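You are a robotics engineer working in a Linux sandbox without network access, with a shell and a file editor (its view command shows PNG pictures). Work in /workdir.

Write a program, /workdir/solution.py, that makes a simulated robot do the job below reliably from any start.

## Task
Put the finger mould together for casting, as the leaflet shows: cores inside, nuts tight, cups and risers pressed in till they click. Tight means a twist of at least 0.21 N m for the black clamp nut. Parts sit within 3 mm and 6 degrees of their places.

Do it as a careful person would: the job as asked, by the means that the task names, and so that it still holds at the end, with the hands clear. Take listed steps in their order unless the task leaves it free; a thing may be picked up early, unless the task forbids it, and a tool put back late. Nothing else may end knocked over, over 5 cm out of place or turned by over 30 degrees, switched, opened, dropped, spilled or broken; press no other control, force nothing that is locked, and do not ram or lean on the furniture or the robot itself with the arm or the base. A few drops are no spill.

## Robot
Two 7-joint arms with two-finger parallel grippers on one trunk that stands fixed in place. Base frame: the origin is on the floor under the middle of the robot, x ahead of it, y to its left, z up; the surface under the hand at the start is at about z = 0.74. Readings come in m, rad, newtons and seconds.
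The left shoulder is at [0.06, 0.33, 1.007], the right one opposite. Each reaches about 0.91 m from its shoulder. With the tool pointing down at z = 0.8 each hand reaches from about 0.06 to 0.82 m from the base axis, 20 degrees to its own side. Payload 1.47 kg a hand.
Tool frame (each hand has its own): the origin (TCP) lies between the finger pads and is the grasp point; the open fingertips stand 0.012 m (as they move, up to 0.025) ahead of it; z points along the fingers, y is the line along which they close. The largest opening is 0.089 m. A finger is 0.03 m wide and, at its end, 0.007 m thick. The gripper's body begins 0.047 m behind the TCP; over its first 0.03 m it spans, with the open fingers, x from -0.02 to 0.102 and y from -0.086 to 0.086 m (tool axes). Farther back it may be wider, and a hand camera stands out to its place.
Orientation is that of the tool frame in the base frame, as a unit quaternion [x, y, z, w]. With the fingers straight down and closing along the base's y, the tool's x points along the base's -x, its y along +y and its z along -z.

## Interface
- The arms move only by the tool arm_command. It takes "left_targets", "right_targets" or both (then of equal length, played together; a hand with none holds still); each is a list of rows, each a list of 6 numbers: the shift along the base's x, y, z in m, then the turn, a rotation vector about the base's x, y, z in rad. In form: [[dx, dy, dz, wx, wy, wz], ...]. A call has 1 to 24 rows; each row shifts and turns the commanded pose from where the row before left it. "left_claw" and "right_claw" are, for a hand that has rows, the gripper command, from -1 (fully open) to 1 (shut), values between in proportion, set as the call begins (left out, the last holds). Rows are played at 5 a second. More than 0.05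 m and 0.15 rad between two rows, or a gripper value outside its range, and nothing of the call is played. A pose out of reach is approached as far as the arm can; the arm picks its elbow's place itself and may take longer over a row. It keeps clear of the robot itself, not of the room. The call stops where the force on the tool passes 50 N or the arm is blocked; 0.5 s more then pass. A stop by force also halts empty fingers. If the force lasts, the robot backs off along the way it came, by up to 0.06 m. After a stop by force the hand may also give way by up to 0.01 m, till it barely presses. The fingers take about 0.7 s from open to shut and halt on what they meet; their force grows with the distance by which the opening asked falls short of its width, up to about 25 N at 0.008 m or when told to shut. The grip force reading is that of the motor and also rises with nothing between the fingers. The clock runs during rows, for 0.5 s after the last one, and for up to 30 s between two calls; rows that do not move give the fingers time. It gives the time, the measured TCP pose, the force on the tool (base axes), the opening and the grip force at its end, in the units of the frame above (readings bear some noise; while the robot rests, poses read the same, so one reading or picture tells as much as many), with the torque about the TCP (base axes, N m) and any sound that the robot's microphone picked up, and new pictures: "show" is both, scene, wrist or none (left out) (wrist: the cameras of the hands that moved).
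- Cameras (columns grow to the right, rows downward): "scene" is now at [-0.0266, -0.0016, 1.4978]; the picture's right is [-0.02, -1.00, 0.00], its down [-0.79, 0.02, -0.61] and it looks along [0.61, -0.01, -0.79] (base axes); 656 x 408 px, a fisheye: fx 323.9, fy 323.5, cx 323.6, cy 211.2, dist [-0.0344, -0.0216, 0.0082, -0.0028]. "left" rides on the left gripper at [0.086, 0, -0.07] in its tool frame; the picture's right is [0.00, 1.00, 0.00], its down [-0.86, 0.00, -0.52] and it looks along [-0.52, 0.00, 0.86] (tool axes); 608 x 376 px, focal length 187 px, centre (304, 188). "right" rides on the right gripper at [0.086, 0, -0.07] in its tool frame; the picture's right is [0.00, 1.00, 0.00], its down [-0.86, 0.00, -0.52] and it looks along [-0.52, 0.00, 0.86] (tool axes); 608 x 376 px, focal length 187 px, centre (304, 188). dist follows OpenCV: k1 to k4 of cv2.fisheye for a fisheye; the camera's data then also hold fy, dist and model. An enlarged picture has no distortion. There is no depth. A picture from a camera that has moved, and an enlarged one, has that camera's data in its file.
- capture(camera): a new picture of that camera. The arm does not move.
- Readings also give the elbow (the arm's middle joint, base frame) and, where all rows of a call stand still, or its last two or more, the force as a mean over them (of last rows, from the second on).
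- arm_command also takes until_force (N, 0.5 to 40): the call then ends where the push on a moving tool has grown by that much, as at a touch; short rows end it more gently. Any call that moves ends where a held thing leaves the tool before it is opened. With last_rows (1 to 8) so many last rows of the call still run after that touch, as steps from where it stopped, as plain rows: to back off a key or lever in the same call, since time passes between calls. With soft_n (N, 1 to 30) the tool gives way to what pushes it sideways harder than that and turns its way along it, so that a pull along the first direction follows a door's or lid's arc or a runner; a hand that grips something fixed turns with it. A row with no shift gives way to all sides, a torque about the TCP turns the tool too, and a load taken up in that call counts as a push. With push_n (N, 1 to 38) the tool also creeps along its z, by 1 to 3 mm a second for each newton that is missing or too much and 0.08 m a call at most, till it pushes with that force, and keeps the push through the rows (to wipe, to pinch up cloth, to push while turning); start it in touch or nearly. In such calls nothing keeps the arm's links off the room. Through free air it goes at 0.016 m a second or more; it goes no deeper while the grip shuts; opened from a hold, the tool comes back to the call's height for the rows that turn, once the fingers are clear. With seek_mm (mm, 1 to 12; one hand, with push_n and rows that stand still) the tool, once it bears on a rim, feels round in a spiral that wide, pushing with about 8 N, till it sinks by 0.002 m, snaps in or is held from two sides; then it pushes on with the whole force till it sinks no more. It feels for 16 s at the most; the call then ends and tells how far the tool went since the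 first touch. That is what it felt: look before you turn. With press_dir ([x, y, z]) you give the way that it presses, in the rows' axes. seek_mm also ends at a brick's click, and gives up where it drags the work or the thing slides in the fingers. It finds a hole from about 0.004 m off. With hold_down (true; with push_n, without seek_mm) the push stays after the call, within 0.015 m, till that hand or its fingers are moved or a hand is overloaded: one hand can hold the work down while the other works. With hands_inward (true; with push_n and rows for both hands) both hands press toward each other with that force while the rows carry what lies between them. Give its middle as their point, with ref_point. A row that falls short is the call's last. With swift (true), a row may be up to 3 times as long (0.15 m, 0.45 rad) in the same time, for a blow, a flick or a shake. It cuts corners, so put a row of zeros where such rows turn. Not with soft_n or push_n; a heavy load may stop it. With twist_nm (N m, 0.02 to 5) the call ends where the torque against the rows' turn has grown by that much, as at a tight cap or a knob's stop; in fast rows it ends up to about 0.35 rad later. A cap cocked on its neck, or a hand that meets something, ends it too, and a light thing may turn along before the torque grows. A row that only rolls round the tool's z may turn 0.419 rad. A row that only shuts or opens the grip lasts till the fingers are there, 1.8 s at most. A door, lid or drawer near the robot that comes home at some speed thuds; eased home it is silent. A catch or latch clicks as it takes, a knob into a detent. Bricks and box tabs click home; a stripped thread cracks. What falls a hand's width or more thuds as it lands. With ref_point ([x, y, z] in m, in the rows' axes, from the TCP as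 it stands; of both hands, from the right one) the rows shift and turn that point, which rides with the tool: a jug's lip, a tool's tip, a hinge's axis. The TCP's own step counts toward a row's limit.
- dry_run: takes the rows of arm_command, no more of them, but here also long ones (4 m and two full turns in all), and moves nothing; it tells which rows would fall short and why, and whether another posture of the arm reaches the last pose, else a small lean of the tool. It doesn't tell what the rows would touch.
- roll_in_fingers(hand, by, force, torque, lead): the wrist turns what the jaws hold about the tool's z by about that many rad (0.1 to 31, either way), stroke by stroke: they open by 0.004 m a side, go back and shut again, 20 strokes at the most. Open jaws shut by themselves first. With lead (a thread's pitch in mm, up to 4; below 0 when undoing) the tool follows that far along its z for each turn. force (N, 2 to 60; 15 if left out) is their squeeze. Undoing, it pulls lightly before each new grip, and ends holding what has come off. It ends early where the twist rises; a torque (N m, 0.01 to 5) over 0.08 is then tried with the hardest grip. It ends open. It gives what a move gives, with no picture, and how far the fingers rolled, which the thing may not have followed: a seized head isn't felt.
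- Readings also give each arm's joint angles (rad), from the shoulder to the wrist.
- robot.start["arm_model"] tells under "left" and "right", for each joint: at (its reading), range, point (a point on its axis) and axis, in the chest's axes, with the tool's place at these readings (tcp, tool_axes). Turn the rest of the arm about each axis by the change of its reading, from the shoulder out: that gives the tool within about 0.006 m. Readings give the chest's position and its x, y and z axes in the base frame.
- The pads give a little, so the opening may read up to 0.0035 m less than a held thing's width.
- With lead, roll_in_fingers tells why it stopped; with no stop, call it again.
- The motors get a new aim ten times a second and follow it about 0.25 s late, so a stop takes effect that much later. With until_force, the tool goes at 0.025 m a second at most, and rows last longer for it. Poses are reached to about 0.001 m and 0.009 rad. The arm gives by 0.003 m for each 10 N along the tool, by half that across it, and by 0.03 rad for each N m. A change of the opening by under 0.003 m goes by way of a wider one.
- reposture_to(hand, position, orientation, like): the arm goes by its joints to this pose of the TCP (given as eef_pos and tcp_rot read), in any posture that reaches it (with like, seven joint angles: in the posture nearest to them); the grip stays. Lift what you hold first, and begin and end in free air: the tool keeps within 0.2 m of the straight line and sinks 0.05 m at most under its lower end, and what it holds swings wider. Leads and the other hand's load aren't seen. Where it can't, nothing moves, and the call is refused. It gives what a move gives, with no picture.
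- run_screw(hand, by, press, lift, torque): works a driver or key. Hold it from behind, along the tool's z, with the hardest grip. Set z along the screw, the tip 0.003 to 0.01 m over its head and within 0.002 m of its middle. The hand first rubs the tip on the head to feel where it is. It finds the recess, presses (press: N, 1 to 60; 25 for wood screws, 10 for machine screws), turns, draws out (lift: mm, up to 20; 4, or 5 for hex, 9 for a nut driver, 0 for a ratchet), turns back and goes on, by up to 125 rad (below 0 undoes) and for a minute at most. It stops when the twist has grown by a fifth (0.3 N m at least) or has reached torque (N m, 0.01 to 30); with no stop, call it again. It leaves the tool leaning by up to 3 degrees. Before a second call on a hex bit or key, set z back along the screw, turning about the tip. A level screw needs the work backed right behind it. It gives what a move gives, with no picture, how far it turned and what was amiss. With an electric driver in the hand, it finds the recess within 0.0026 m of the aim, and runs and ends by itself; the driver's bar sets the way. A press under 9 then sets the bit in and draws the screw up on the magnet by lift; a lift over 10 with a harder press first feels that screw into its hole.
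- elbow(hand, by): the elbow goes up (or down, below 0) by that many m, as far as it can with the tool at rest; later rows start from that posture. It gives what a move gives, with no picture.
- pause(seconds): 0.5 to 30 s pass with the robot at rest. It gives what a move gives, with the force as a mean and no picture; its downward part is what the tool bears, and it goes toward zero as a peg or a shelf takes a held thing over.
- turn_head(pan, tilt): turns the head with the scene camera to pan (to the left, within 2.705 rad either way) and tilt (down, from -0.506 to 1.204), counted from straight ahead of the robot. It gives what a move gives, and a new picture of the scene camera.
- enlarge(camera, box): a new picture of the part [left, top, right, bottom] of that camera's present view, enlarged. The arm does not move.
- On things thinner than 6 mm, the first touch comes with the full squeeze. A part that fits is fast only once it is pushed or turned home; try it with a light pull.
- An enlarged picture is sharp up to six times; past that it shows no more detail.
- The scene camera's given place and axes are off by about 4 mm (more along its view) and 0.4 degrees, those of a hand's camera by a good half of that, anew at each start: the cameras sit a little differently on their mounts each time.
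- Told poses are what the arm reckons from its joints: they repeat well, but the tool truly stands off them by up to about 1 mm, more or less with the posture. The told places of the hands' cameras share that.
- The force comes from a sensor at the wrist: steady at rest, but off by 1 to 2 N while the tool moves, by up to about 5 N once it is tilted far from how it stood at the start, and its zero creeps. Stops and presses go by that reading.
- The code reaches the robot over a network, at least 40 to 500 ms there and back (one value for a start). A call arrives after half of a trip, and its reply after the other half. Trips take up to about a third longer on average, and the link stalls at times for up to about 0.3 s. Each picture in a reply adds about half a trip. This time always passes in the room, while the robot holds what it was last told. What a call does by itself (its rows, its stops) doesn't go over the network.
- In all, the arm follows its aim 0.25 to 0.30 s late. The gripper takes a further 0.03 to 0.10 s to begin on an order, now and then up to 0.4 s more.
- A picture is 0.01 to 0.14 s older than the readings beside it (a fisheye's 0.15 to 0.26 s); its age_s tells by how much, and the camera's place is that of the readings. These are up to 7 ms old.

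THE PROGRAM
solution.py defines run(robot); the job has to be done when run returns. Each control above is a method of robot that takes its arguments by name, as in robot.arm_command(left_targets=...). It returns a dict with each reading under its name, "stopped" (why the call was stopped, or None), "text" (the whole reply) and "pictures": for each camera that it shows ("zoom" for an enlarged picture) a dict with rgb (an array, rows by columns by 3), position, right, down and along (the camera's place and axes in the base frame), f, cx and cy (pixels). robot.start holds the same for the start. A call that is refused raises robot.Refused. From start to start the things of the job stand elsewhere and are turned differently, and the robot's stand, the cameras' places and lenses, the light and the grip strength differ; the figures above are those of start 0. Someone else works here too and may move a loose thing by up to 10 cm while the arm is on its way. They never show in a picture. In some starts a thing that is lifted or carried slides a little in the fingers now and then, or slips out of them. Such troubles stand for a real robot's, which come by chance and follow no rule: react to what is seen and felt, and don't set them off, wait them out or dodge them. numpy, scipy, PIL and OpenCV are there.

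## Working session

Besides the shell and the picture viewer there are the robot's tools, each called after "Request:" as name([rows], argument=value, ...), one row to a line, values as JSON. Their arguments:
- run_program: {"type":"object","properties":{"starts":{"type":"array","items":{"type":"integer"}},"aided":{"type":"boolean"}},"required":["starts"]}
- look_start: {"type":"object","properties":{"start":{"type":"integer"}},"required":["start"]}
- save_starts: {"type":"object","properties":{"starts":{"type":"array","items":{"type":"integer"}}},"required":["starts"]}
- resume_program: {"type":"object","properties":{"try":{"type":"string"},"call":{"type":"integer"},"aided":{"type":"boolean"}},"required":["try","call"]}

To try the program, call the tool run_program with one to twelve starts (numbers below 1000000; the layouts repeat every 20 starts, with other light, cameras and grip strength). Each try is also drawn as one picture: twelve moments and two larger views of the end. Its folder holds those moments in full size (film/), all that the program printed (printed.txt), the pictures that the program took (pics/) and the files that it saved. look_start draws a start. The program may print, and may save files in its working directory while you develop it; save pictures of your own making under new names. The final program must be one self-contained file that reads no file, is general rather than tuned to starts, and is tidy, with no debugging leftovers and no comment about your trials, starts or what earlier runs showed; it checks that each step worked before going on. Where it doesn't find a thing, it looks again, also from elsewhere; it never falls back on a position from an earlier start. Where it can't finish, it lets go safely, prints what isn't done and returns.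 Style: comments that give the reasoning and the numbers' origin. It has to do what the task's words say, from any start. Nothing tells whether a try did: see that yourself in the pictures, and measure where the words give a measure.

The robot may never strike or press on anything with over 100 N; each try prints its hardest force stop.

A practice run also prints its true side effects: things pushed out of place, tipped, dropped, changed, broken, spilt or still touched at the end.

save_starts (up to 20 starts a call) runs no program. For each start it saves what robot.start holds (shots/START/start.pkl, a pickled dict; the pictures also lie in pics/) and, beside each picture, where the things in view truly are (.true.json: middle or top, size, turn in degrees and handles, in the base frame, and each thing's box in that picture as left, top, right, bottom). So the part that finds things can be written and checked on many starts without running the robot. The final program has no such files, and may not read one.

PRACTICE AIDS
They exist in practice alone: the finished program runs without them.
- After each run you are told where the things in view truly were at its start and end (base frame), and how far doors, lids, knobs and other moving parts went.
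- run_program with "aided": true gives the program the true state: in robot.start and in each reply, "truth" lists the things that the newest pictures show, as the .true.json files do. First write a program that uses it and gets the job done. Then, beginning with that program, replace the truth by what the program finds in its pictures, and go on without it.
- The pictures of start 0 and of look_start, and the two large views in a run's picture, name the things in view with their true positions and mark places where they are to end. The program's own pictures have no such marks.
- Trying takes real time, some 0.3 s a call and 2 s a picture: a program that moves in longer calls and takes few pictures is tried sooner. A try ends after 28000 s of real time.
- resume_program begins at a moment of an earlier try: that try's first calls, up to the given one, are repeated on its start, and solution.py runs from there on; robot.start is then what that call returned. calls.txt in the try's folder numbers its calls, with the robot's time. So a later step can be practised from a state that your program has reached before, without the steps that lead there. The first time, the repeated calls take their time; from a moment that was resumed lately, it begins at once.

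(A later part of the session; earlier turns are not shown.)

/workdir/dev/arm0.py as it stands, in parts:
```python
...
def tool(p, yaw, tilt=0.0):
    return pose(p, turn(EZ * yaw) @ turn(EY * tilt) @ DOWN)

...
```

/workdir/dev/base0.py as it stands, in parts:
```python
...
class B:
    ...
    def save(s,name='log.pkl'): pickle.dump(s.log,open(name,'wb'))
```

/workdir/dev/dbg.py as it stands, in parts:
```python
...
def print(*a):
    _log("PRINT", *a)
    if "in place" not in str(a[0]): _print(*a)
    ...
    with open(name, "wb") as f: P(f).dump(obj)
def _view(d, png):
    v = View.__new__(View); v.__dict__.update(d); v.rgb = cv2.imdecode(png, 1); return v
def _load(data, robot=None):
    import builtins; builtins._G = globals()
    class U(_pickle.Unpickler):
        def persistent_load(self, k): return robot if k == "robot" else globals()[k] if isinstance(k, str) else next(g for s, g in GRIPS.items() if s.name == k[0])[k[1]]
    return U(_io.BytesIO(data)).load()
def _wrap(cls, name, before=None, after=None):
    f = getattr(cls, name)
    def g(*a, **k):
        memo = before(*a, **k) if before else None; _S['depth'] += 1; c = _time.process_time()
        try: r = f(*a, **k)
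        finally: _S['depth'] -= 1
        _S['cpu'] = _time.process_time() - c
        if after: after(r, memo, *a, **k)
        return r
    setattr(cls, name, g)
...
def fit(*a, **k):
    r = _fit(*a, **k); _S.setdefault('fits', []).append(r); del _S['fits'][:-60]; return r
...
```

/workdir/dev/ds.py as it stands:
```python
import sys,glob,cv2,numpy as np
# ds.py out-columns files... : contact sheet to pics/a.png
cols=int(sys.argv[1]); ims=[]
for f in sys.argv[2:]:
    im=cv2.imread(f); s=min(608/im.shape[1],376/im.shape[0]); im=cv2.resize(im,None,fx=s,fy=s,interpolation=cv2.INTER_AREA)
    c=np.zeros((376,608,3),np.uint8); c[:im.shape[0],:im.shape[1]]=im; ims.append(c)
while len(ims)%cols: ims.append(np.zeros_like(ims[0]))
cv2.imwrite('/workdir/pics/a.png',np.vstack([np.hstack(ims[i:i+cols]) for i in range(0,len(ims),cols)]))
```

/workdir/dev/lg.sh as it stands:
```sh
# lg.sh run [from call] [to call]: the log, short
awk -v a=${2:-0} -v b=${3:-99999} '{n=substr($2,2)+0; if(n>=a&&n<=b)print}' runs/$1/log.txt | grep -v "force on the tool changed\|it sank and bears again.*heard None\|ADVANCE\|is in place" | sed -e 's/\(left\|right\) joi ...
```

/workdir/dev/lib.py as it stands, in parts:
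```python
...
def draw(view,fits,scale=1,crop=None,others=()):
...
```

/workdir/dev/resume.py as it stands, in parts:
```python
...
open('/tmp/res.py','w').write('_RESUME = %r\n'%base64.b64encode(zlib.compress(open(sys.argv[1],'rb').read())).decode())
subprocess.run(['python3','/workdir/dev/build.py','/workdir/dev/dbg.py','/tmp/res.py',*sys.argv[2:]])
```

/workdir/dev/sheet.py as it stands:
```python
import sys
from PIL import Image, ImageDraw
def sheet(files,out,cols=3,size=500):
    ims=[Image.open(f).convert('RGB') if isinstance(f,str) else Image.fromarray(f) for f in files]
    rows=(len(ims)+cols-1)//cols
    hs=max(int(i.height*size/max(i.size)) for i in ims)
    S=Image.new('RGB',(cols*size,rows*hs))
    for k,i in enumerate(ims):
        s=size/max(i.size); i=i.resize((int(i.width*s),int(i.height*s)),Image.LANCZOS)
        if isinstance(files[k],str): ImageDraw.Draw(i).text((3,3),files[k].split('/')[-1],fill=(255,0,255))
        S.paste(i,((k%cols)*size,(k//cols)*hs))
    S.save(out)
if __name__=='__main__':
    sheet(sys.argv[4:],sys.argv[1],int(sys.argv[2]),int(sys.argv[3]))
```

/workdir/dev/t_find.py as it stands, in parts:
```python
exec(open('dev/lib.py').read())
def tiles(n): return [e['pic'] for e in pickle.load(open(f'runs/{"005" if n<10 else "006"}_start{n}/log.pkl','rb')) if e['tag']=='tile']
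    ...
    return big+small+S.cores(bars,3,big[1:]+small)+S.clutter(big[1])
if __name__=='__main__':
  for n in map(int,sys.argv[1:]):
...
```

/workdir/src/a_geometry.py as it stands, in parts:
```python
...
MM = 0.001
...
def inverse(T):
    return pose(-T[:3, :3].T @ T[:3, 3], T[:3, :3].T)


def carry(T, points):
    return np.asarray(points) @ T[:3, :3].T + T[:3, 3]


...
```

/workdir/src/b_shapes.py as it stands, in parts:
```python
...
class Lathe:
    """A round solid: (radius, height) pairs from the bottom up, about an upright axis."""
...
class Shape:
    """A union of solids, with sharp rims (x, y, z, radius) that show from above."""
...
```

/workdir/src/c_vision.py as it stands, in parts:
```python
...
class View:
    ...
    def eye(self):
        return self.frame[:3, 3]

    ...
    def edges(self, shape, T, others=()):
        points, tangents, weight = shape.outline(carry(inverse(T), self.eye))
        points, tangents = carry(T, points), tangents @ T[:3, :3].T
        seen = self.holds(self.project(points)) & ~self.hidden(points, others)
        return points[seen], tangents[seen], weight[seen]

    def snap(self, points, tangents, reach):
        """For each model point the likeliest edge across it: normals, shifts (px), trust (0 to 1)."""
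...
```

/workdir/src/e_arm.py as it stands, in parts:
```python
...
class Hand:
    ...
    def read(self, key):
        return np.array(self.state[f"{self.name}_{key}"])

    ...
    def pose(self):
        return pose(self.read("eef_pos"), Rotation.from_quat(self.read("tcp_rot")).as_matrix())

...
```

```bash
cd /workdir; grep -n "out of the way\|didn't\|lies\|isn't\|no hand" runs/017_start5/log.txt | cut -c1-110 | head -8; sh dev/lg.sh 017_start5 0 420| grep -v "match orange\|find_near" | awk '/TAKE washer/{f=1} f' | head -72
```

```text
21:   122 c53       . arm_command stopped in row 16 (right hand): the force on the tool changed by as much as 
34:   156 c73       . arm_command stopped in row 13 (right hand): the force on the tool changed by as much as 
47:   189 c93       . arm_command stopped in row 12 (right hand): the force on the tool changed by as much as 
75:   292 c145  PRINT moving a nut out of the way
81:   329 c163      . arm_command stopped in row 11 (right hand): the force on the tool changed by as much as 
101:   418 c208      . arm_command stopped in row 17 (left hand): the force on the tool changed by as much as 
114:   462 c230      . arm_command stopped in row 12 (right hand): the force on the tool changed by as much as
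118:   465 c231   PRINT the washer didn't go home; it stopped 16.7 mm short
 428 c212 TAKE washer [302.5 153.1 740. ] yaw -0.0
 442 c218 seen washer 0.97 [302.9 152.6 740. ] yaw -0.0 moved [0.38 -0.5 0. ] true[-0.11 -0.42 0.35]
 453 c225 took right grip 1 open 0.0281 cpu 0.3
 453 c225 PUT IN cost 0.3 tool [481.6 130.7 808.5] yaw 45.0
 456 c227 match grey half 0.87 [481. 45.6 766.3] yaw -90.3 z [0.002, -0.001, 1.0] moved [-0.62 -2.15 0.31] true[-0.03 -0.44 0.31]
 456 c228 in hand 0.98 shift [-0.71 0.01 -0.2 ] turn [-0.88 1.11 -0.01] open 0.0281 true[-0.4 -1.16 -0.49]
 462 c230 lower short 23.4 off [0.39 0.78] F [0.3 -0.6 -0.1]
 465 c231 . seek: [-0.0014, -0.0014, -0.006] 
 465 c231 PRINT the washer didn't go home; it stopped 16.7 mm short
 468 c234 match grey half 0.88 [481. 45.5 766.2] yaw -90.3 z [0.002, -0.001, 1.0] moved [0.03 -0.11 0.23] true[-0.01 -0.55 0.23]
 468 c235 in hand 0.97 shift [4.88 -0.04 -1.33] turn [0.42 -224.33 0.06] open 0.0281 true[-0.13 -0.87 -0.43]
 475 c237 lower short 22.7 off [-0.06 0.04] F [0.2 -0.3 -0.2]
 480 c238 . seek: [-0.0002, 0.0, -0.0116] 
 497 c239 . seek: [-0.0033, -0.0015, -0.0003]
 497 c239 PRINT the washer didn't go home; it stopped 2.1 mm short
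 502 c242 match grey half 0.88 [481.1 45.5 766.2] yaw -90.1 z [0.002, -0.001, 1.0] moved [0.19 -0.01 0.23] true[0.16 -0.54 0.23]
 502 c243 in hand 0.89 shift [2.03 -0.02 0.98] turn [-0.52 17.46 -0.13] open 0.0272 true[-0.15 -0.65 -0.61]
 508 c245 lower short 23.4 off [0.18 0.52] F [0.7 -0.3 0.5]
 514 c246 . seek: [-0.0026, -0.0018, -0.0219] 
 518 c249 check 0.89 off [-0.89 -0.63 -1.08] z [-0.01 -0.01 1. ] true[1.23 0.46 0.35]
 518 c249 TAKE washer [601. 131.3 740. ] yaw 0.0
 533 c256 seen washer 0.92 [600.8 130.8 740. ] yaw 0.0 moved [-0.24 -0.49 0. ] true[-0.2 0.83 0.35]
 543 c263 took left grip 1 open 0.0281 cpu 0.3
 543 c263 PUT IN cost 0.3 tool [481.1 -37.5 808.5] yaw -45.1
 546 c265 match grey half 0.90 [481.2 46.4 766.4] yaw -90.0 z [0.001, -0.001, 1.0] moved [0.02 0.92 0.44] true[0.17 0.38 0.44]
 546 c266 in hand 0.94 shift [-0.39 0.03 -0.08] turn [1.48 1.53 -0.01] open 0.0281 true[-0.34 1.71 -0.53]
 552 c268 lower short 23.1 off [0.24 0.33] F [-0.2 0.6 -0.3]
 563 c269 . seek: [-0.0013, 0.0002, -0.0011] 
 567 c272 check 0.93 off [-0.93 0.27 0.32] z [-0.01 0.04 1. ] true[1.21 0.38 0.35]
 567 c272 TAKE nut [392. 236. 740.] yaw -135.0
 582 c278 seen nut 0.86 [392.2 236.4 740. ] yaw -136.0 moved [0.22 0.42 0. ] 
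 594 c285 took right grip 0 open 0.0308 cpu 0.5
 594 c285 PUT IN cost 0.0 tool [481.2 -36.6 823.6] yaw 45.0
 597 c287 match grey half 0.98 [480.7 45.5 766.4] yaw -90.0 z [0.002, -0.002, 1.0] moved [-0.42 -0.9 0.4 ] true[-0.26 -0.52 0.4 ]
 597 c288 in hand 0.87 shift [0.04 -0.02 -0.42] turn [0.27 -10.48 -0.5 ] open 0.0308 
 602 c290 lower short 14.7 off [-0.44 0.01] F [-0.2 -0.6 0.5]
 605 c291 . seek: [-0.0011, -0.0008, -0.0068] 
 670 c292 . fingers rolled: 18.675 strokes: 7
 732 c293 . fingers rolled: 15.708 strokes: 6
 767 c294 . roll_in_fingers the twist at the wrist rose to the torque asked for heard None
 767 c294 . fingers rolled: 3.595 strokes: 4 stopped: the twist at the wrist rose to the torque asked for
 767 c294 tightened, over seat 1.2199088060848018
 771 c297 check 0.78 off [-0.55 0.66 2.78] z [-0.02 -0.01 1. ] 
 771 c297 PRINT nut: it lies 2.9 mm and 1 degrees off its place
 778 c307 stock cpu 27 rack:0.94 dowel block:0.88 clutter:1.00 leaflet:1.00 clamp plate:1.00 orange half:1.00 dowel:1.00 dowel:1.00 core:1.00 core:1.00 core:1.00 grey hal
 778 c307 TAKE nut [573.9 12.3 740. ] yaw 1.8
 816 c312 seen nut 0.90 [572.6 12. 740. ] yaw -19.1 moved [-1.26 -0.3 0. ] 
 831 c319 seen nut 0.94 [573.6 12. 740. ] yaw -20.6 moved [0.95 0.05 0. ] 
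 842 c326 took left grip 0 open 0.0308 cpu 0.9
 842 c326 PUT IN cost 0.0 tool [480.7 128.5 823.6] yaw -45.0
 845 c328 match grey half 0.94 [480.7 46.4 766. ] yaw -90.2 z [0.002, 0.0, 1.0] moved [-0.04 0.91 -0. ] true[0.68 1.4 -0. ]
 845 c329 in hand 0.90 shift [-0. -0.04 -0.34] turn [-0.43 -2.86 0.24] open 0.0308 
 851 c331 lower short 7.9 off [-0.38 -0.22] F [-0.1 -0.1 0.6]
 914 c332 . fingers rolled: 18.151 strokes: 7
 976 c333 . fingers rolled: 16.232 strokes: 6
 1010 c334 . roll_in_fingers the twist at the wrist rose to the torque asked for heard None
 1010 c334 . fingers rolled: 3.351 strokes: 4 stopped: the twist at the wrist rose to the torque asked for
 1010 c334 tightened, over seat 0.5435802769057085
 1014 c337 check 0.82 off [-0.49 -0.03 1.6 ] z [-0.01 0.02 1. ] 
 1014 c337 TAKE nut [211.9 289.2 755.2] yaw -128.0 z [-0.788, 0.616, 0.0]
 1020 c339 . dry right hand would fall short: row 8, 9 (row 8: the arm would meet the other arm; short by 0.08 m and 0.035 rad; no clear posture reaches the last pose fro
 1022 c341 . dry right hand would fall short: row 8, 9 (row 8: the arm would meet the other arm; short by 0.08 m and 0.035 rad; no clear posture reaches the last pose fro
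 1022 c342 . dry right hand would fall short: row 8, 9 (row 8: the arm would meet the other arm; short by 0.079 m and 0.209 rad; no clear posture reaches the last pose fr
 1024 c344 . dry right hand would fall short: row 8, 9 (row 8: the arm would meet the other arm; short by 0.079 m and 0.209 rad; no clear posture reaches the last pose fr
 1034 c349 seen nut 0.10 [205.4 291.7 755.9] yaw -135.2 z [-0.705, 0.709, 0.0] moved [-5.7 3.45 0.67] 
 1034 c350 PRINT nut: it isn't where it seemed to be
 1048 c361 stock cpu 26 rack:0.94 dowel block:0.88 clutter:1.00 leaflet:1.00 clamp plate:1.00 orange half:1.00 dowel:1.00 dowel:1.00 core:1.00 core:1.00 core:1.00 grey ha
 1048 c361 TAKE nut [442.7 649. 755.2] yaw 52.4 z [0.792, -0.611, 0.0]
 1083 c365 seen nut 0.09 [454.2 641.3 740. ] yaw -0.4 moved [3.63 -1.57 -5.23] 
 1083 c366 PRINT nut: it isn't where it seemed to be
 1091 c376 stock cpu 18 rack:0.94 dowel block:0.88 clutter:1.00 leaflet:1.00 clamp plate:1.00 orange half:1.00 dowel:1.00 dowel:1.00 core:1.00 core:1.00 core:1.00 grey ha
 1091 c376 comb nut
```

```bash
cd /workdir/runs/017_start0; python3 ../../dev/ds.py 2 d0101_hand* d0253_hand* d0422_hand* d0274_hand* d0252_match* d0207_match*
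```

```text
(no output)
```

View /workdir/pics/a.png

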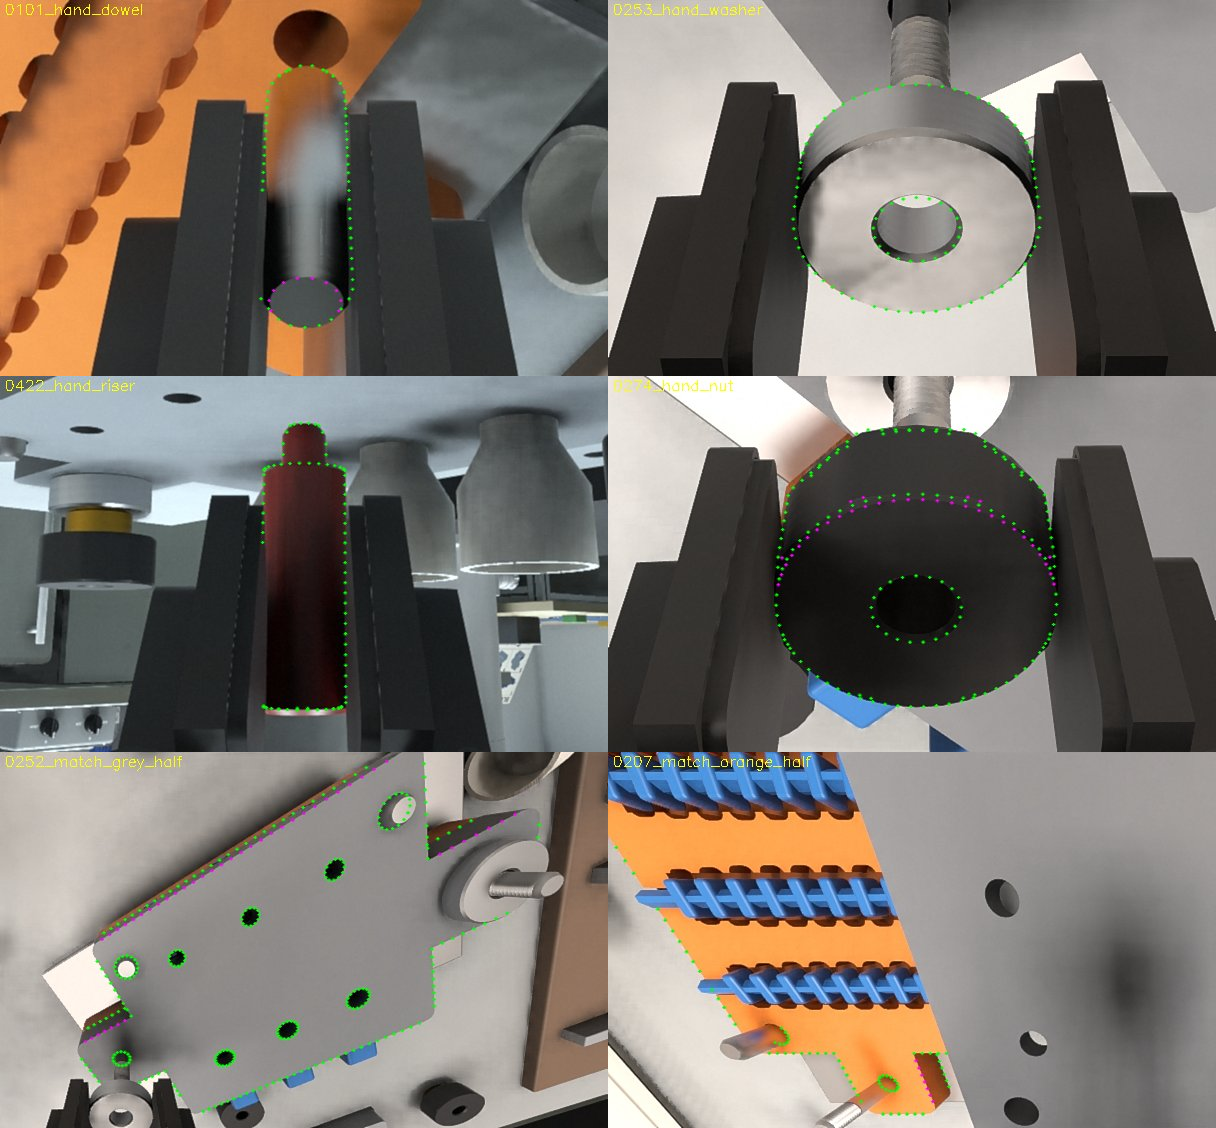

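```bash
cd /workdir; cat > dev/dl.py <<'E'
exec(open('dev/lib.py').read())
_src=open('dev/dbg.py').read()
import pickle as _pickle, io as _io
exec(_src[_src.index('def _view('):_src.index('def _wrap(')])
def ld(f): return _load(open(f,'rb').read())
KEY={"orange half": "orange", "grey half": "grey", "clamp plate": "plate", "rack": "board"}
def true_of(d,thing):
    key=KEY.get(thing.shape.name,thing.shape.name)
    c=[t for t in d['truth'] if key in t['name'] and not (key=='dowel' and 'block' in t['name'])]
    if not c: return None
    t=min(c,key=lambda t:np.linalg.norm(t['centre']-thing.middle))
    return t if np.linalg.norm(t['centre']-thing.middle)<.008 else None
E
cat > dev/t_err.py <<'E'
exec(open('dev/dl.py').read())
from collections import defaultdict
R=defaultdict(list)
for f in sorted(sum([glob.glob(f'runs/{p}*/v*.pkl') for p in sys.argv[1:]],[])):
    d=ld(f); th=d['found']; t=true_of(d,th); v=d['view']
    if not t or th.score<.6 or v.tool[2,2]>-.99 or (th.pose[2,2]<.95): continue
    e=(th.middle-t['centre'])@v.tool[:3,:3]*1000; p=carry(inverse(v.tool),th.middle)*1000
    R[d['kind'],th.shape.name].append(np.r_[e,p])
    R[d['kind'],'all '+f.split('/')[1]].append(np.r_[e,p])
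for k in sorted(R):
    a=np.array(R[k]); print(k,len(a),'err',a[:,:3].mean(0).round(2),'sd',a[:,:3].std(0).round(2),'at',a[:,3:].mean(0).round(0))
E
python3 dev/t_err.py 017
```

```text
('check', 'all 017_start0') 13 err [-0.45  0.23 -0.2 ] sd [0.46 0.49 0.86] at [32.  0. 75.]
('check', 'all 017_start13') 4 err [-0.5  -0.74 -0.64] sd [0.79 0.73 0.53] at [52. -0. 77.]
('check', 'all 017_start5') 8 err [-0.22 -0.39 -0.51] sd [0.27 0.66 0.24] at [44.  0. 76.]
('check', 'all 017_start7') 4 err [-0.8  -0.15 -0.04] sd [0.41 0.35 0.48] at [36. -0. 78.]
('check', 'core') 9 err [-0.44 -0.28 -0.86] sd [0.48 0.5  0.35] at [59.  0. 76.]
('check', 'cup') 1 err [-0.49  0.47 -0.26] sd [0. 0. 0.] at [ 1. -0. 72.]
('check', 'dowel') 7 err [-0.24 -0.27  0.  ] sd [0.42 0.56 0.53] at [ 0. -0. 77.]
('check', 'grey half') 2 err [-0.65 -0.29 -0.47] sd [0.09 0.61 0.05] at [85. -0. 68.]
('check', 'orange half') 5 err [-0.4   0.24  0.17] sd [0.81 1.08 1.01] at [83.  1. 81.]
('check', 'riser') 2 err [-0.74  0.07  0.08] sd [0.08 0.08 0.17] at [ 0. -0. 74.]
('check', 'washer') 3 err [-0.58 -0.15 -0.5 ] sd [0.33 0.37 0.26] at [-0. -0. 71.]
('hand', 'all 017_start0') 13 err [-0.81  0.15 -0.17] sd [0.48 0.43 0.51] at [32. -0. 25.]
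('hand', 'all 017_start13') 4 err [-0.66 -0.56 -0.22] sd [0.6  0.58 0.52] at [51. -0. 24.]
('hand', 'all 017_start5') 11 err [-1.04 -0.36  0.28] sd [0.63 0.66 1.23] at [31.  0. 24.]
('hand', 'all 017_start7') 4 err [-0.21 -0.09  0.04] sd [0.8  0.35 0.45] at [36.  0. 25.]
('hand', 'core') 9 err [-0.78 -0.39 -0.55] sd [0.46 0.47 0.54] at [58.  0. 27.]
('hand', 'cup') 1 err [-0.82  0.04 -0.7 ] sd [0. 0. 0.] at [ 0. -0. 28.]
('hand', 'dowel') 7 err [-0.72 -0.43  0.88] sd [1.01 0.41 1.08] at [-1. -0. 29.]
('hand', 'grey half') 2 err [-0.79 -0.07 -0.79] sd [0.41 0.99 0.1 ] at [85. -0. 18.]
('hand', 'orange half') 5 err [-0.45 -0.02 -0.28] sd [0.56 0.51 0.43] at [85. -0. 18.]
('hand', 'riser') 2 err [-1.08  0.4   0.04] sd [0.1  0.54 0.02] at [-0.  0. 30.]
('hand', 'washer') 6 err [-1.1   0.21  0.39] sd [0.44 0.55 0.3 ] at [-1. -0. 22.]
('match', 'all 017_start0') 21 err [-0.64 -0.02 -0.01] sd [0.76 0.47 0.61] at [ 31. -10.  83.]
('match', 'all 017_start13') 8 err [-0.36 -0.98 -0.13] sd [0.92 0.67 0.34] at [ 35. -13.  99.]
('match', 'all 017_start5') 18 err [ 0.02 -0.24 -0.16] sd [0.57 0.95 0.23] at [18.  3. 84.]
('match', 'all 017_start7') 8 err [-0.53  0.12  0.1 ] sd [0.3  0.29 0.34] at [ 27.   7. 101.]
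('match', 'clamp plate') 9 err [-0.53 -0.28  0.29] sd [0.8  1.05 0.32] at [ 47.  15. 110.]
('match', 'grey half') 19 err [-0.33  0.   -0.22] sd [0.47 0.75 0.2 ] at [ 4.  5. 89.]
('match', 'orange half') 27 err [-0.34 -0.34 -0.06] sd [0.86 0.6  0.54] at [ 36. -16.  80.]
('seen', 'all 017_start0') 15 err [-0.41 -0.17 -0.25] sd [0.44 0.34 0.79] at [23.  1. 78.]
('seen', 'all 017_start13') 5 err [-0.73 -0.18  0.33] sd [0.58 0.88 0.35] at [25. -1. 78.]
('seen', 'all 017_start5') 12 err [-0.5  -0.33 -0.24] sd [1.06 1.01 0.7 ] at [29.  1. 78.]
('seen', 'all 017_start7') 7 err [-0.69  0.15 -0.2 ] sd [0.29 0.53 0.25] at [29. -0. 78.]
('seen', 'core') 18 err [-0.69 -0.34 -0.33] sd [0.89 0.79 0.77] at [25.  0. 83.]
('seen', 'cup') 1 err [-1.1  -0.08 -0.5 ] sd [0. 0. 0.] at [-0.  2. 78.]
('seen', 'dowel') 7 err [-0.25  0.01  0.  ] sd [0.23 0.74 0.  ] at [-1. -0. 78.]
('seen', 'grey half') 2 err [-0.24  0.53  0.  ] sd [0.41 0.63 0.  ] at [85.  0. 68.]
('seen', 'orange half') 5 err [-0.57 -0.11  0.45] sd [0.68 0.73 0.9 ] at [84.  0. 71.]
('seen', 'riser') 2 err [-0.45 -0.   -0.45] sd [0.35 0.1  0.  ] at [-1.  1. 79.]
('seen', 'washer') 4 err [-0.28 -0.18 -0.35] sd [0.13 0.34 0.  ] at [-2.  1. 72.]
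```

```bash
cd /workdir; cat > dev/t_err2.py <<'E'
exec(open('dev/dl.py').read())
from collections import defaultdict
R=defaultdict(list)
for f in sorted(sum([glob.glob(f'runs/{p}*/v*.pkl') for p in sys.argv[1:]],[])):
    d=ld(f); th=d['found']; t=true_of(d,th); v=d['view']
    if not t or th.score<.7 or v.tool[2,2]>-.99 or (th.pose[2,2]<.95): continue
    g=th
    for _ in range(2): g=fit(th.shape,g.pose,[v],.02,(.003,.003,.1) if th.shape.radius<.05 and d['kind']!='hand' else .02,1.5*MM,others=d.get('others',()))
    e=(g.middle-t['centre'])@v.tool[:3,:3]*1000; p=carry(inverse(v.tool),th.middle)*1000
    R[th.shape.name,d['kind']].append(np.r_[e,p]); S=t['size']
    R[th.shape.name,'size '+str(S)]=[np.zeros(6)]
for k in sorted(R):
    a=np.array(R[k]); print(k,*(() if 'size' in k[1] else (len(a),'err',np.median(a[:,:3],0).round(2),'sd',a[:,:3].std(0).round(2),'at',a[:,3:].mean(0).round(0))))
E
python3 dev/t_err2.py 017; cat > /tmp/w.py <<'E'
exec(open('dev/dl.py').read())
ims=[]
for f in ['017_start0/v0253h','017_start5/v0228h','017_start0/v0220','017_start5/v0218']:
    d=ld(f'runs/{f}.pkl'); im=draw(d['view'],[d['found']],3,30); ims.append(cv2.resize(im,(640,int(640*im.shape[0]/im.shape[1]))))
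sheet(ims,'pics/a.png',2,640)
E
python3 /tmp/w.py
```

```text
('clamp plate', 'match') 9 err [-0.52  0.1   0.72] sd [0.77 0.9  0.75] at [ 47.  15. 110.]
('clamp plate', 'size [0.21, 0.11, 0.066]')
('core', 'check') 9 err [-0.38 -0.23 -0.97] sd [0.48 0.51 0.16] at [59.  0. 76.]
('core', 'hand') 9 err [-0.96 -0.44 -0.72] sd [0.46 0.49 0.37] at [58.  0. 27.]
('core', 'seen') 18 err [-0.59 -0.28 -0.5 ] sd [0.88 0.79 0.78] at [25.  0. 83.]
('core', 'size [0.016, 0.132, 0.018]')
('cup', 'check') 1 err [-0.47  0.47 -0.3 ] sd [0. 0. 0.] at [ 1. -0. 72.]
('cup', 'hand') 1 err [-0.63  0.04 -0.89] sd [0. 0. 0.] at [ 0. -0. 28.]
('cup', 'seen') 1 err [-0.83 -0.09 -0.96] sd [0. 0. 0.] at [-0.  2. 78.]
('cup', 'size [0.027, 0.026, 0.037]')
('dowel', 'check') 7 err [-0.4  -0.16  0.47] sd [0.41 0.55 0.61] at [ 0. -0. 77.]
('dowel', 'hand') 7 err [-2.1  -0.46  1.93] sd [1.07 0.44 1.32] at [-1. -0. 29.]
('dowel', 'seen') 7 err [-0.05  0.2  -0.39] sd [0.43 0.74 0.38] at [-1. -0. 78.]
('dowel', 'size [0.01, 0.01, 0.036]')
('grey half', 'check') 2 err [-0.58 -0.3  -0.48] sd [0.11 0.63 0.07] at [85. -0. 68.]
('grey half', 'hand') 2 err [-0.79 -0.06 -0.79] sd [0.43 1.01 0.1 ] at [85. -0. 18.]
('grey half', 'match') 19 err [-0.32  0.2  -0.25] sd [0.47 0.74 0.26] at [ 4.  5. 89.]
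('grey half', 'seen') 2 err [-0.22  0.48 -0.32] sd [0.42 0.59 0.08] at [85.  0. 68.]
('grey half', 'size [0.204, 0.116, 0.016]')
('orange half', 'check') 4 err [-0.4  -0.01 -0.28] sd [0.68 0.84 0.21] at [85. -0. 82.]
('orange half', 'hand') 5 err [-0.27 -0.07 -0.27] sd [0.56 0.61 0.43] at [85. -0. 18.]
('orange half', 'match') 27 err [-0.22 -0.33 -0.24] sd [0.9  0.58 0.53] at [ 36. -16.  80.]
('orange half', 'seen') 5 err [-0.65 -0.17 -0.33] sd [0.68 0.69 0.8 ] at [84.  0. 71.]
('orange half', 'size [0.204, 0.116, 0.016]')
('riser', 'check') 2 err [-0.85  0.07  0.27] sd [0.04 0.09 0.1 ] at [ 0. -0. 74.]
('riser', 'hand') 2 err [-1.65  0.37  0.63] sd [0.29 0.52 0.24] at [-0.  0. 30.]
('riser', 'seen') 2 err [-0.7   0.   -0.01] sd [0.3  0.11 0.07] at [-1.  1. 79.]
('riser', 'size [0.013, 0.013, 0.043]')
('washer', 'check') 3 err [-0.79  0.02  0.21] sd [0.94 0.4  1.05] at [-0. -0. 71.]
('washer', 'hand') 6 err [-0.95  0.42  0.43] sd [0.48 0.54 0.3 ] at [-1. -0. 22.]
('washer', 'seen') 4 err [-0.83 -0.05  0.66] sd [0.41 0.46 0.66] at [-2.  1. 72.]
('washer', 'size [0.028, 0.028, 0.009]')
```

View /workdir/pics/a.png

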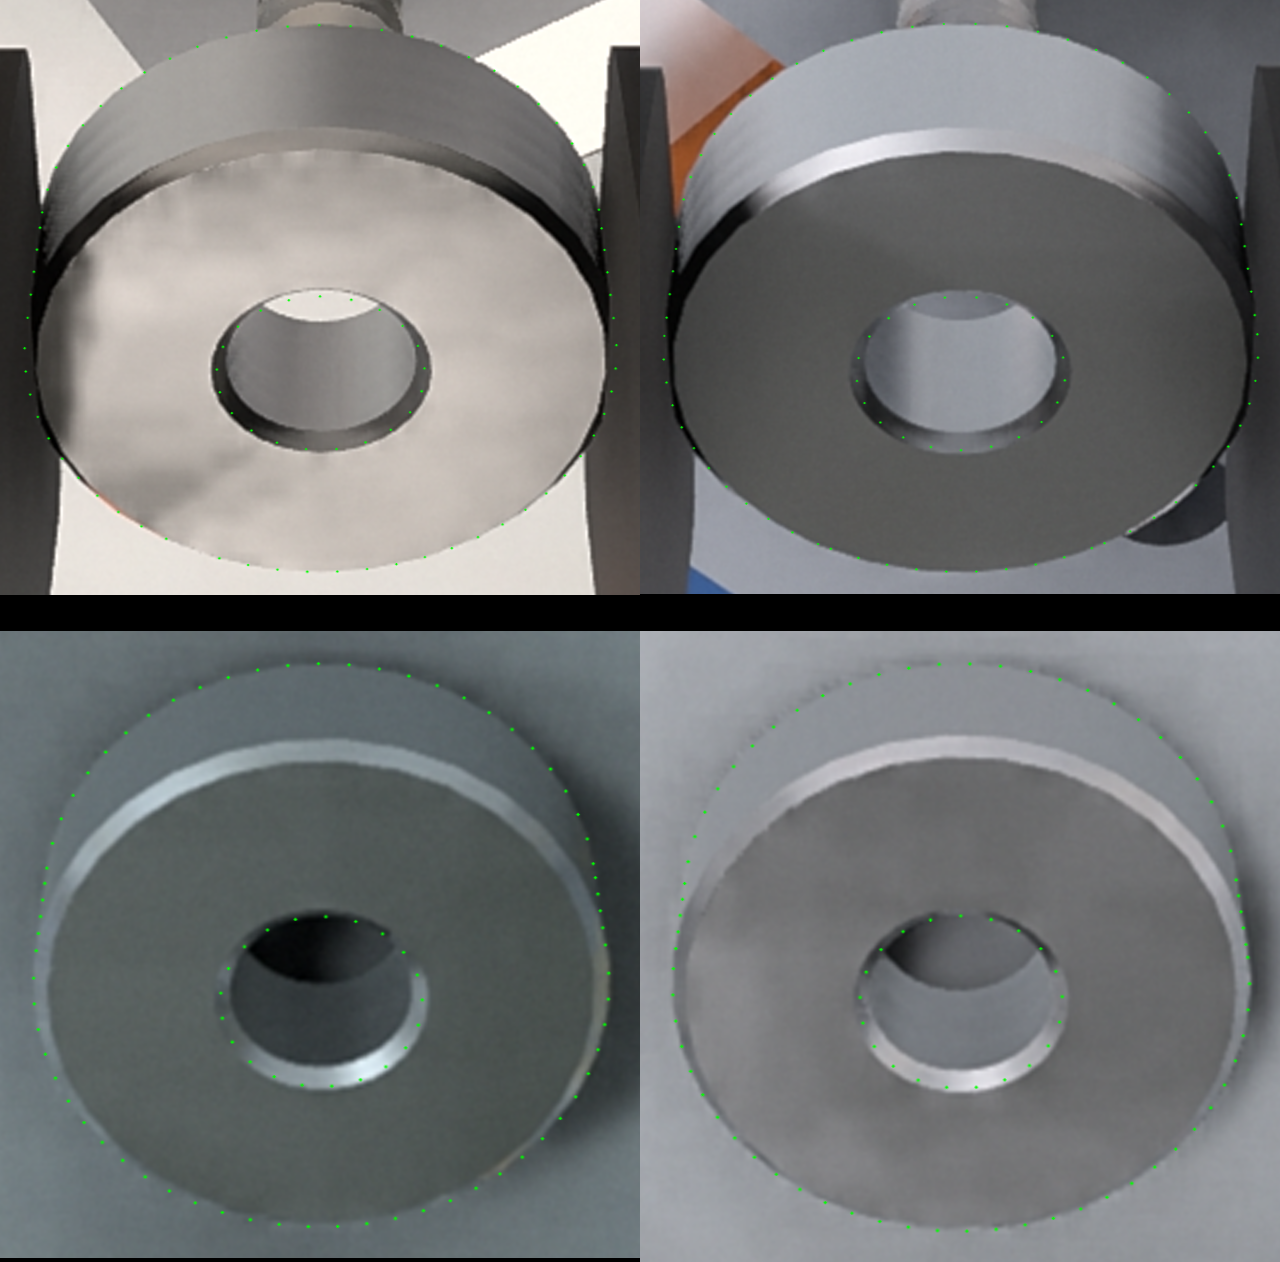

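```bash
cd /workdir; cat > /tmp/w.py <<'E'
exec(open('dev/dl.py').read())
ims=[]
for f in ['017_start7/v0075h','017_start13/v0073h','017_start13/v0062','017_start0/v0444h','017_start0/v0393','017_start0/v0321h','017_start5/v0278','017_start5/v0297c']:
    d=ld(f'runs/{f}.pkl'); im=draw(d['view'],[d['found']],2,24); s=min(400/im.shape[1],560/im.shape[0]); im=cv2.resize(im,None,fx=s,fy=s,interpolation=cv2.INTER_AREA); c=np.zeros((560,400,3),np.uint8); c[:im.shape[0],:im.shape[1]]=(255*(im/255)**.7); ims.append(c)
Image.fromarray(np.vstack([np.hstack(ims[:4]),np.hstack(ims[4:])])).save('pics/a.png')
E
python3 /tmp/w.py
```

```text
(no output)
```

View /workdir/pics/a.png

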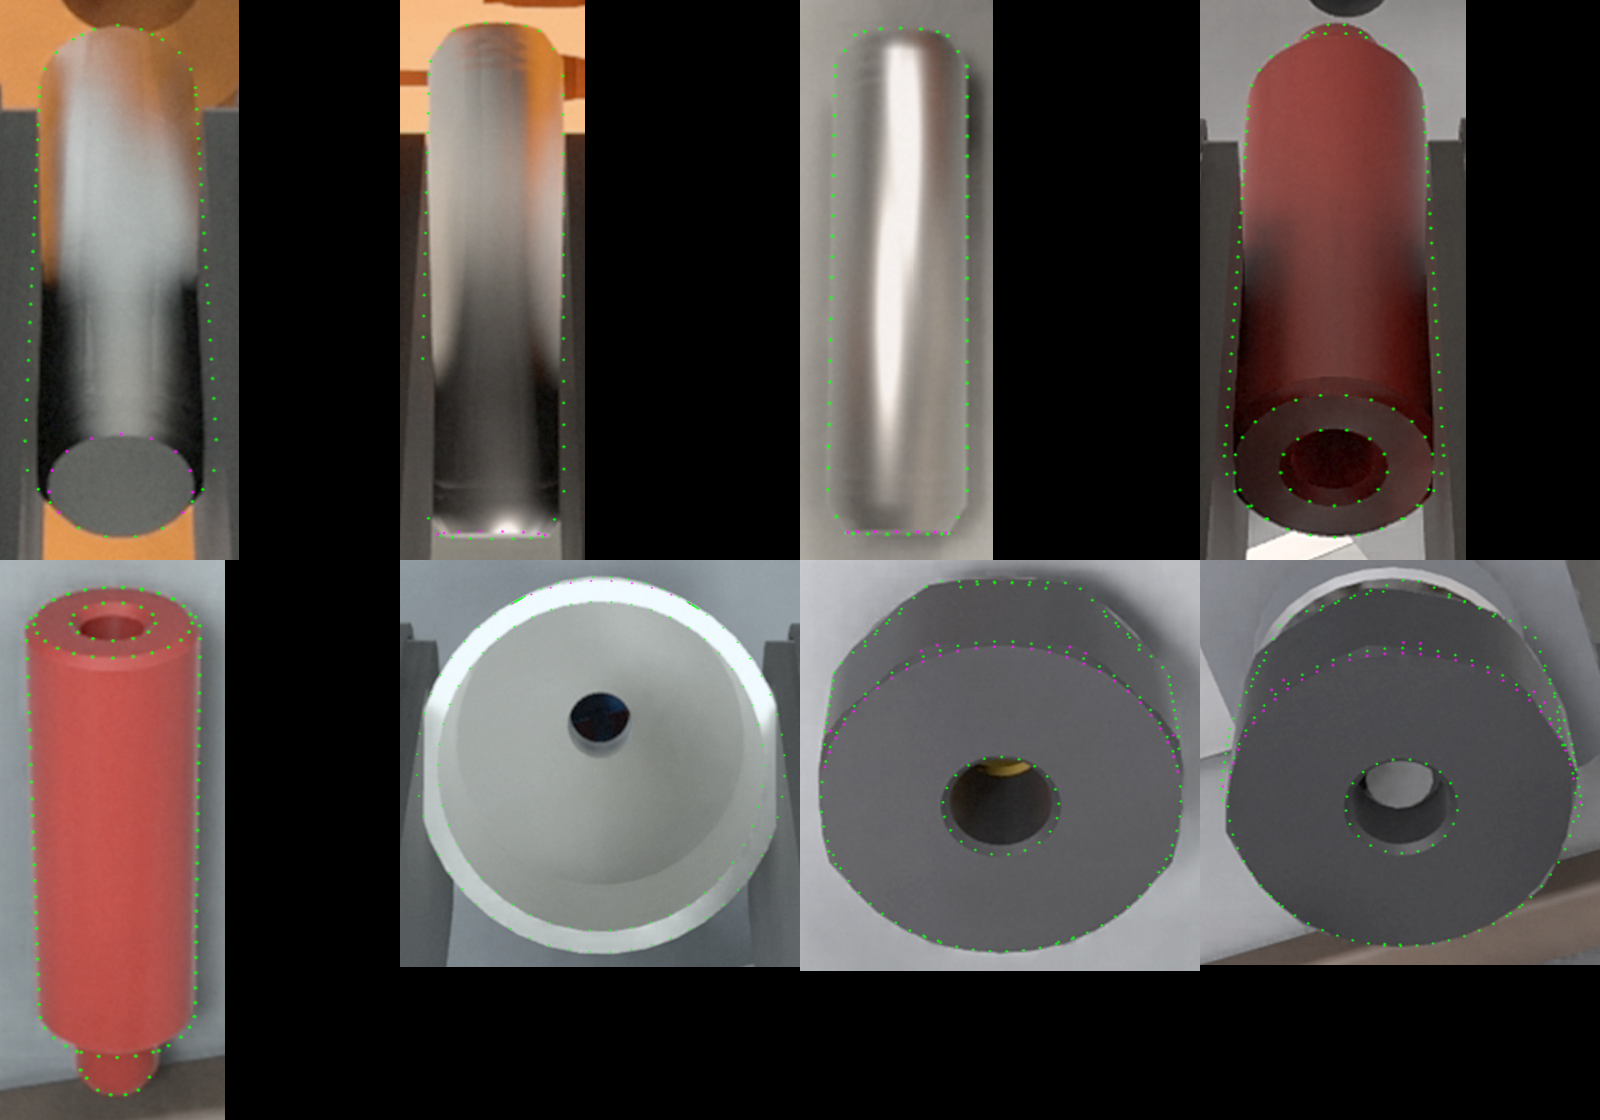

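```bash
cd /workdir; cat > dev/t_dim2.py <<'E'
exec(open('dev/dl.py').read())
def fat(d):
    v=d['view']
    for b in v.blinds[:2]: b.pose=b.pose@pose((0,-1.2*MM,0))
    return d
def views(name,kinds): 
    out=[]
    for f in sorted(glob.glob('runs/0*/v*.pkl')):
        d=ld(f)
        if d['found'].shape.name==name and d['kind'] in kinds and d['found'].score>.75: out.append(fat(d))
    return out
def cost(shape,D):
    c=0
    for d in D:
        v=d['view']; g=fit(shape,d['found'].pose,[v],.01,.01,.8*MM); p,t,w=v.edges(shape,g.pose); n,s,tr=v.snap(p,t,4); sc=v.f/np.linalg.norm(v.eye-g.middle)/1000
        c+=np.sum(w*tr*np.log1p((s/sc/.1)**2))/np.sum(w*tr); d['g']=g
    return c/len(D)
def washer(x):
    h,c,cb,rb=x
    return Shape("washer",[Lathe([(14-cb,0),(14,cb),(14,h-c),(14-c,h)])],[(0,0,h,rb),(0,0,h,14-c),(0,0,h-c,14)],"grey")
if __name__=='__main__':
    D=views('washer',('hand','seen')); print(len(D))
    x=np.array([9,.7,.5,5.15]); 
    for it in range(3):
        for k in range(4):
            cs=[(cost(washer(x+np.eye(4)[k]*e),D),e) for e in (-.3,-.15,-.05,0,.05,.15,.3)]; x[k]+=min(cs)[1]
        print(x,min(cs)[0])
    cost(washer(x),D)
    for d in D:
        t=true_of(d,d['g']); print(d['kind'],round(d['g'].score,2),(carry(d['g'].pose,[0,0,.0045])-t['centre'])@d['view'].tool[:3,:3]*1000, (d['g'].pose[:3,3]-d['found'].pose[:3,3])@d['view'].tool[:3,:3]*1000)
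E
OMP_NUM_THREADS=1 python3 dev/t_dim2.py
```

```text
10
[8.85 0.7  0.55 5.15] 0.49014969799308733
[8.85 0.7  0.55 5.15] 0.49014969799308733
[8.85 0.7  0.55 5.15] 0.49014969799308733
seen 0.96 [-0.141  0.023 -0.132] [0.03  0.007 0.368]
hand 0.94 [-0.292  0.644  0.06 ] [ 0.598  0.005 -0.344]
seen 0.84 [-0.377  0.036 -0.205] [-0.211  0.137  0.295]
hand 0.98 [-1.16   0.187 -0.829] [ 0.671  0.014 -0.42 ]
seen 0.97 [-0.275  0.116 -0.428] [ 0.139 -0.001  0.073]
hand 0.97 [-0.361  0.503 -0.181] [ 0.751 -0.025 -0.524]
hand 0.85 [ 0.094  0.557 -0.28 ] [ 0.749  0.032 -0.567]
hand 0.91 [ 0.53   0.407 -0.425] [ 1.046  0.051 -0.897]
seen 0.97 [-0.234 -0.962 -0.696] [ 0.181 -0.211 -0.196]
hand 0.94 [-0.765 -1.003 -0.069] [ 0.687 -0.041 -0.449]
```

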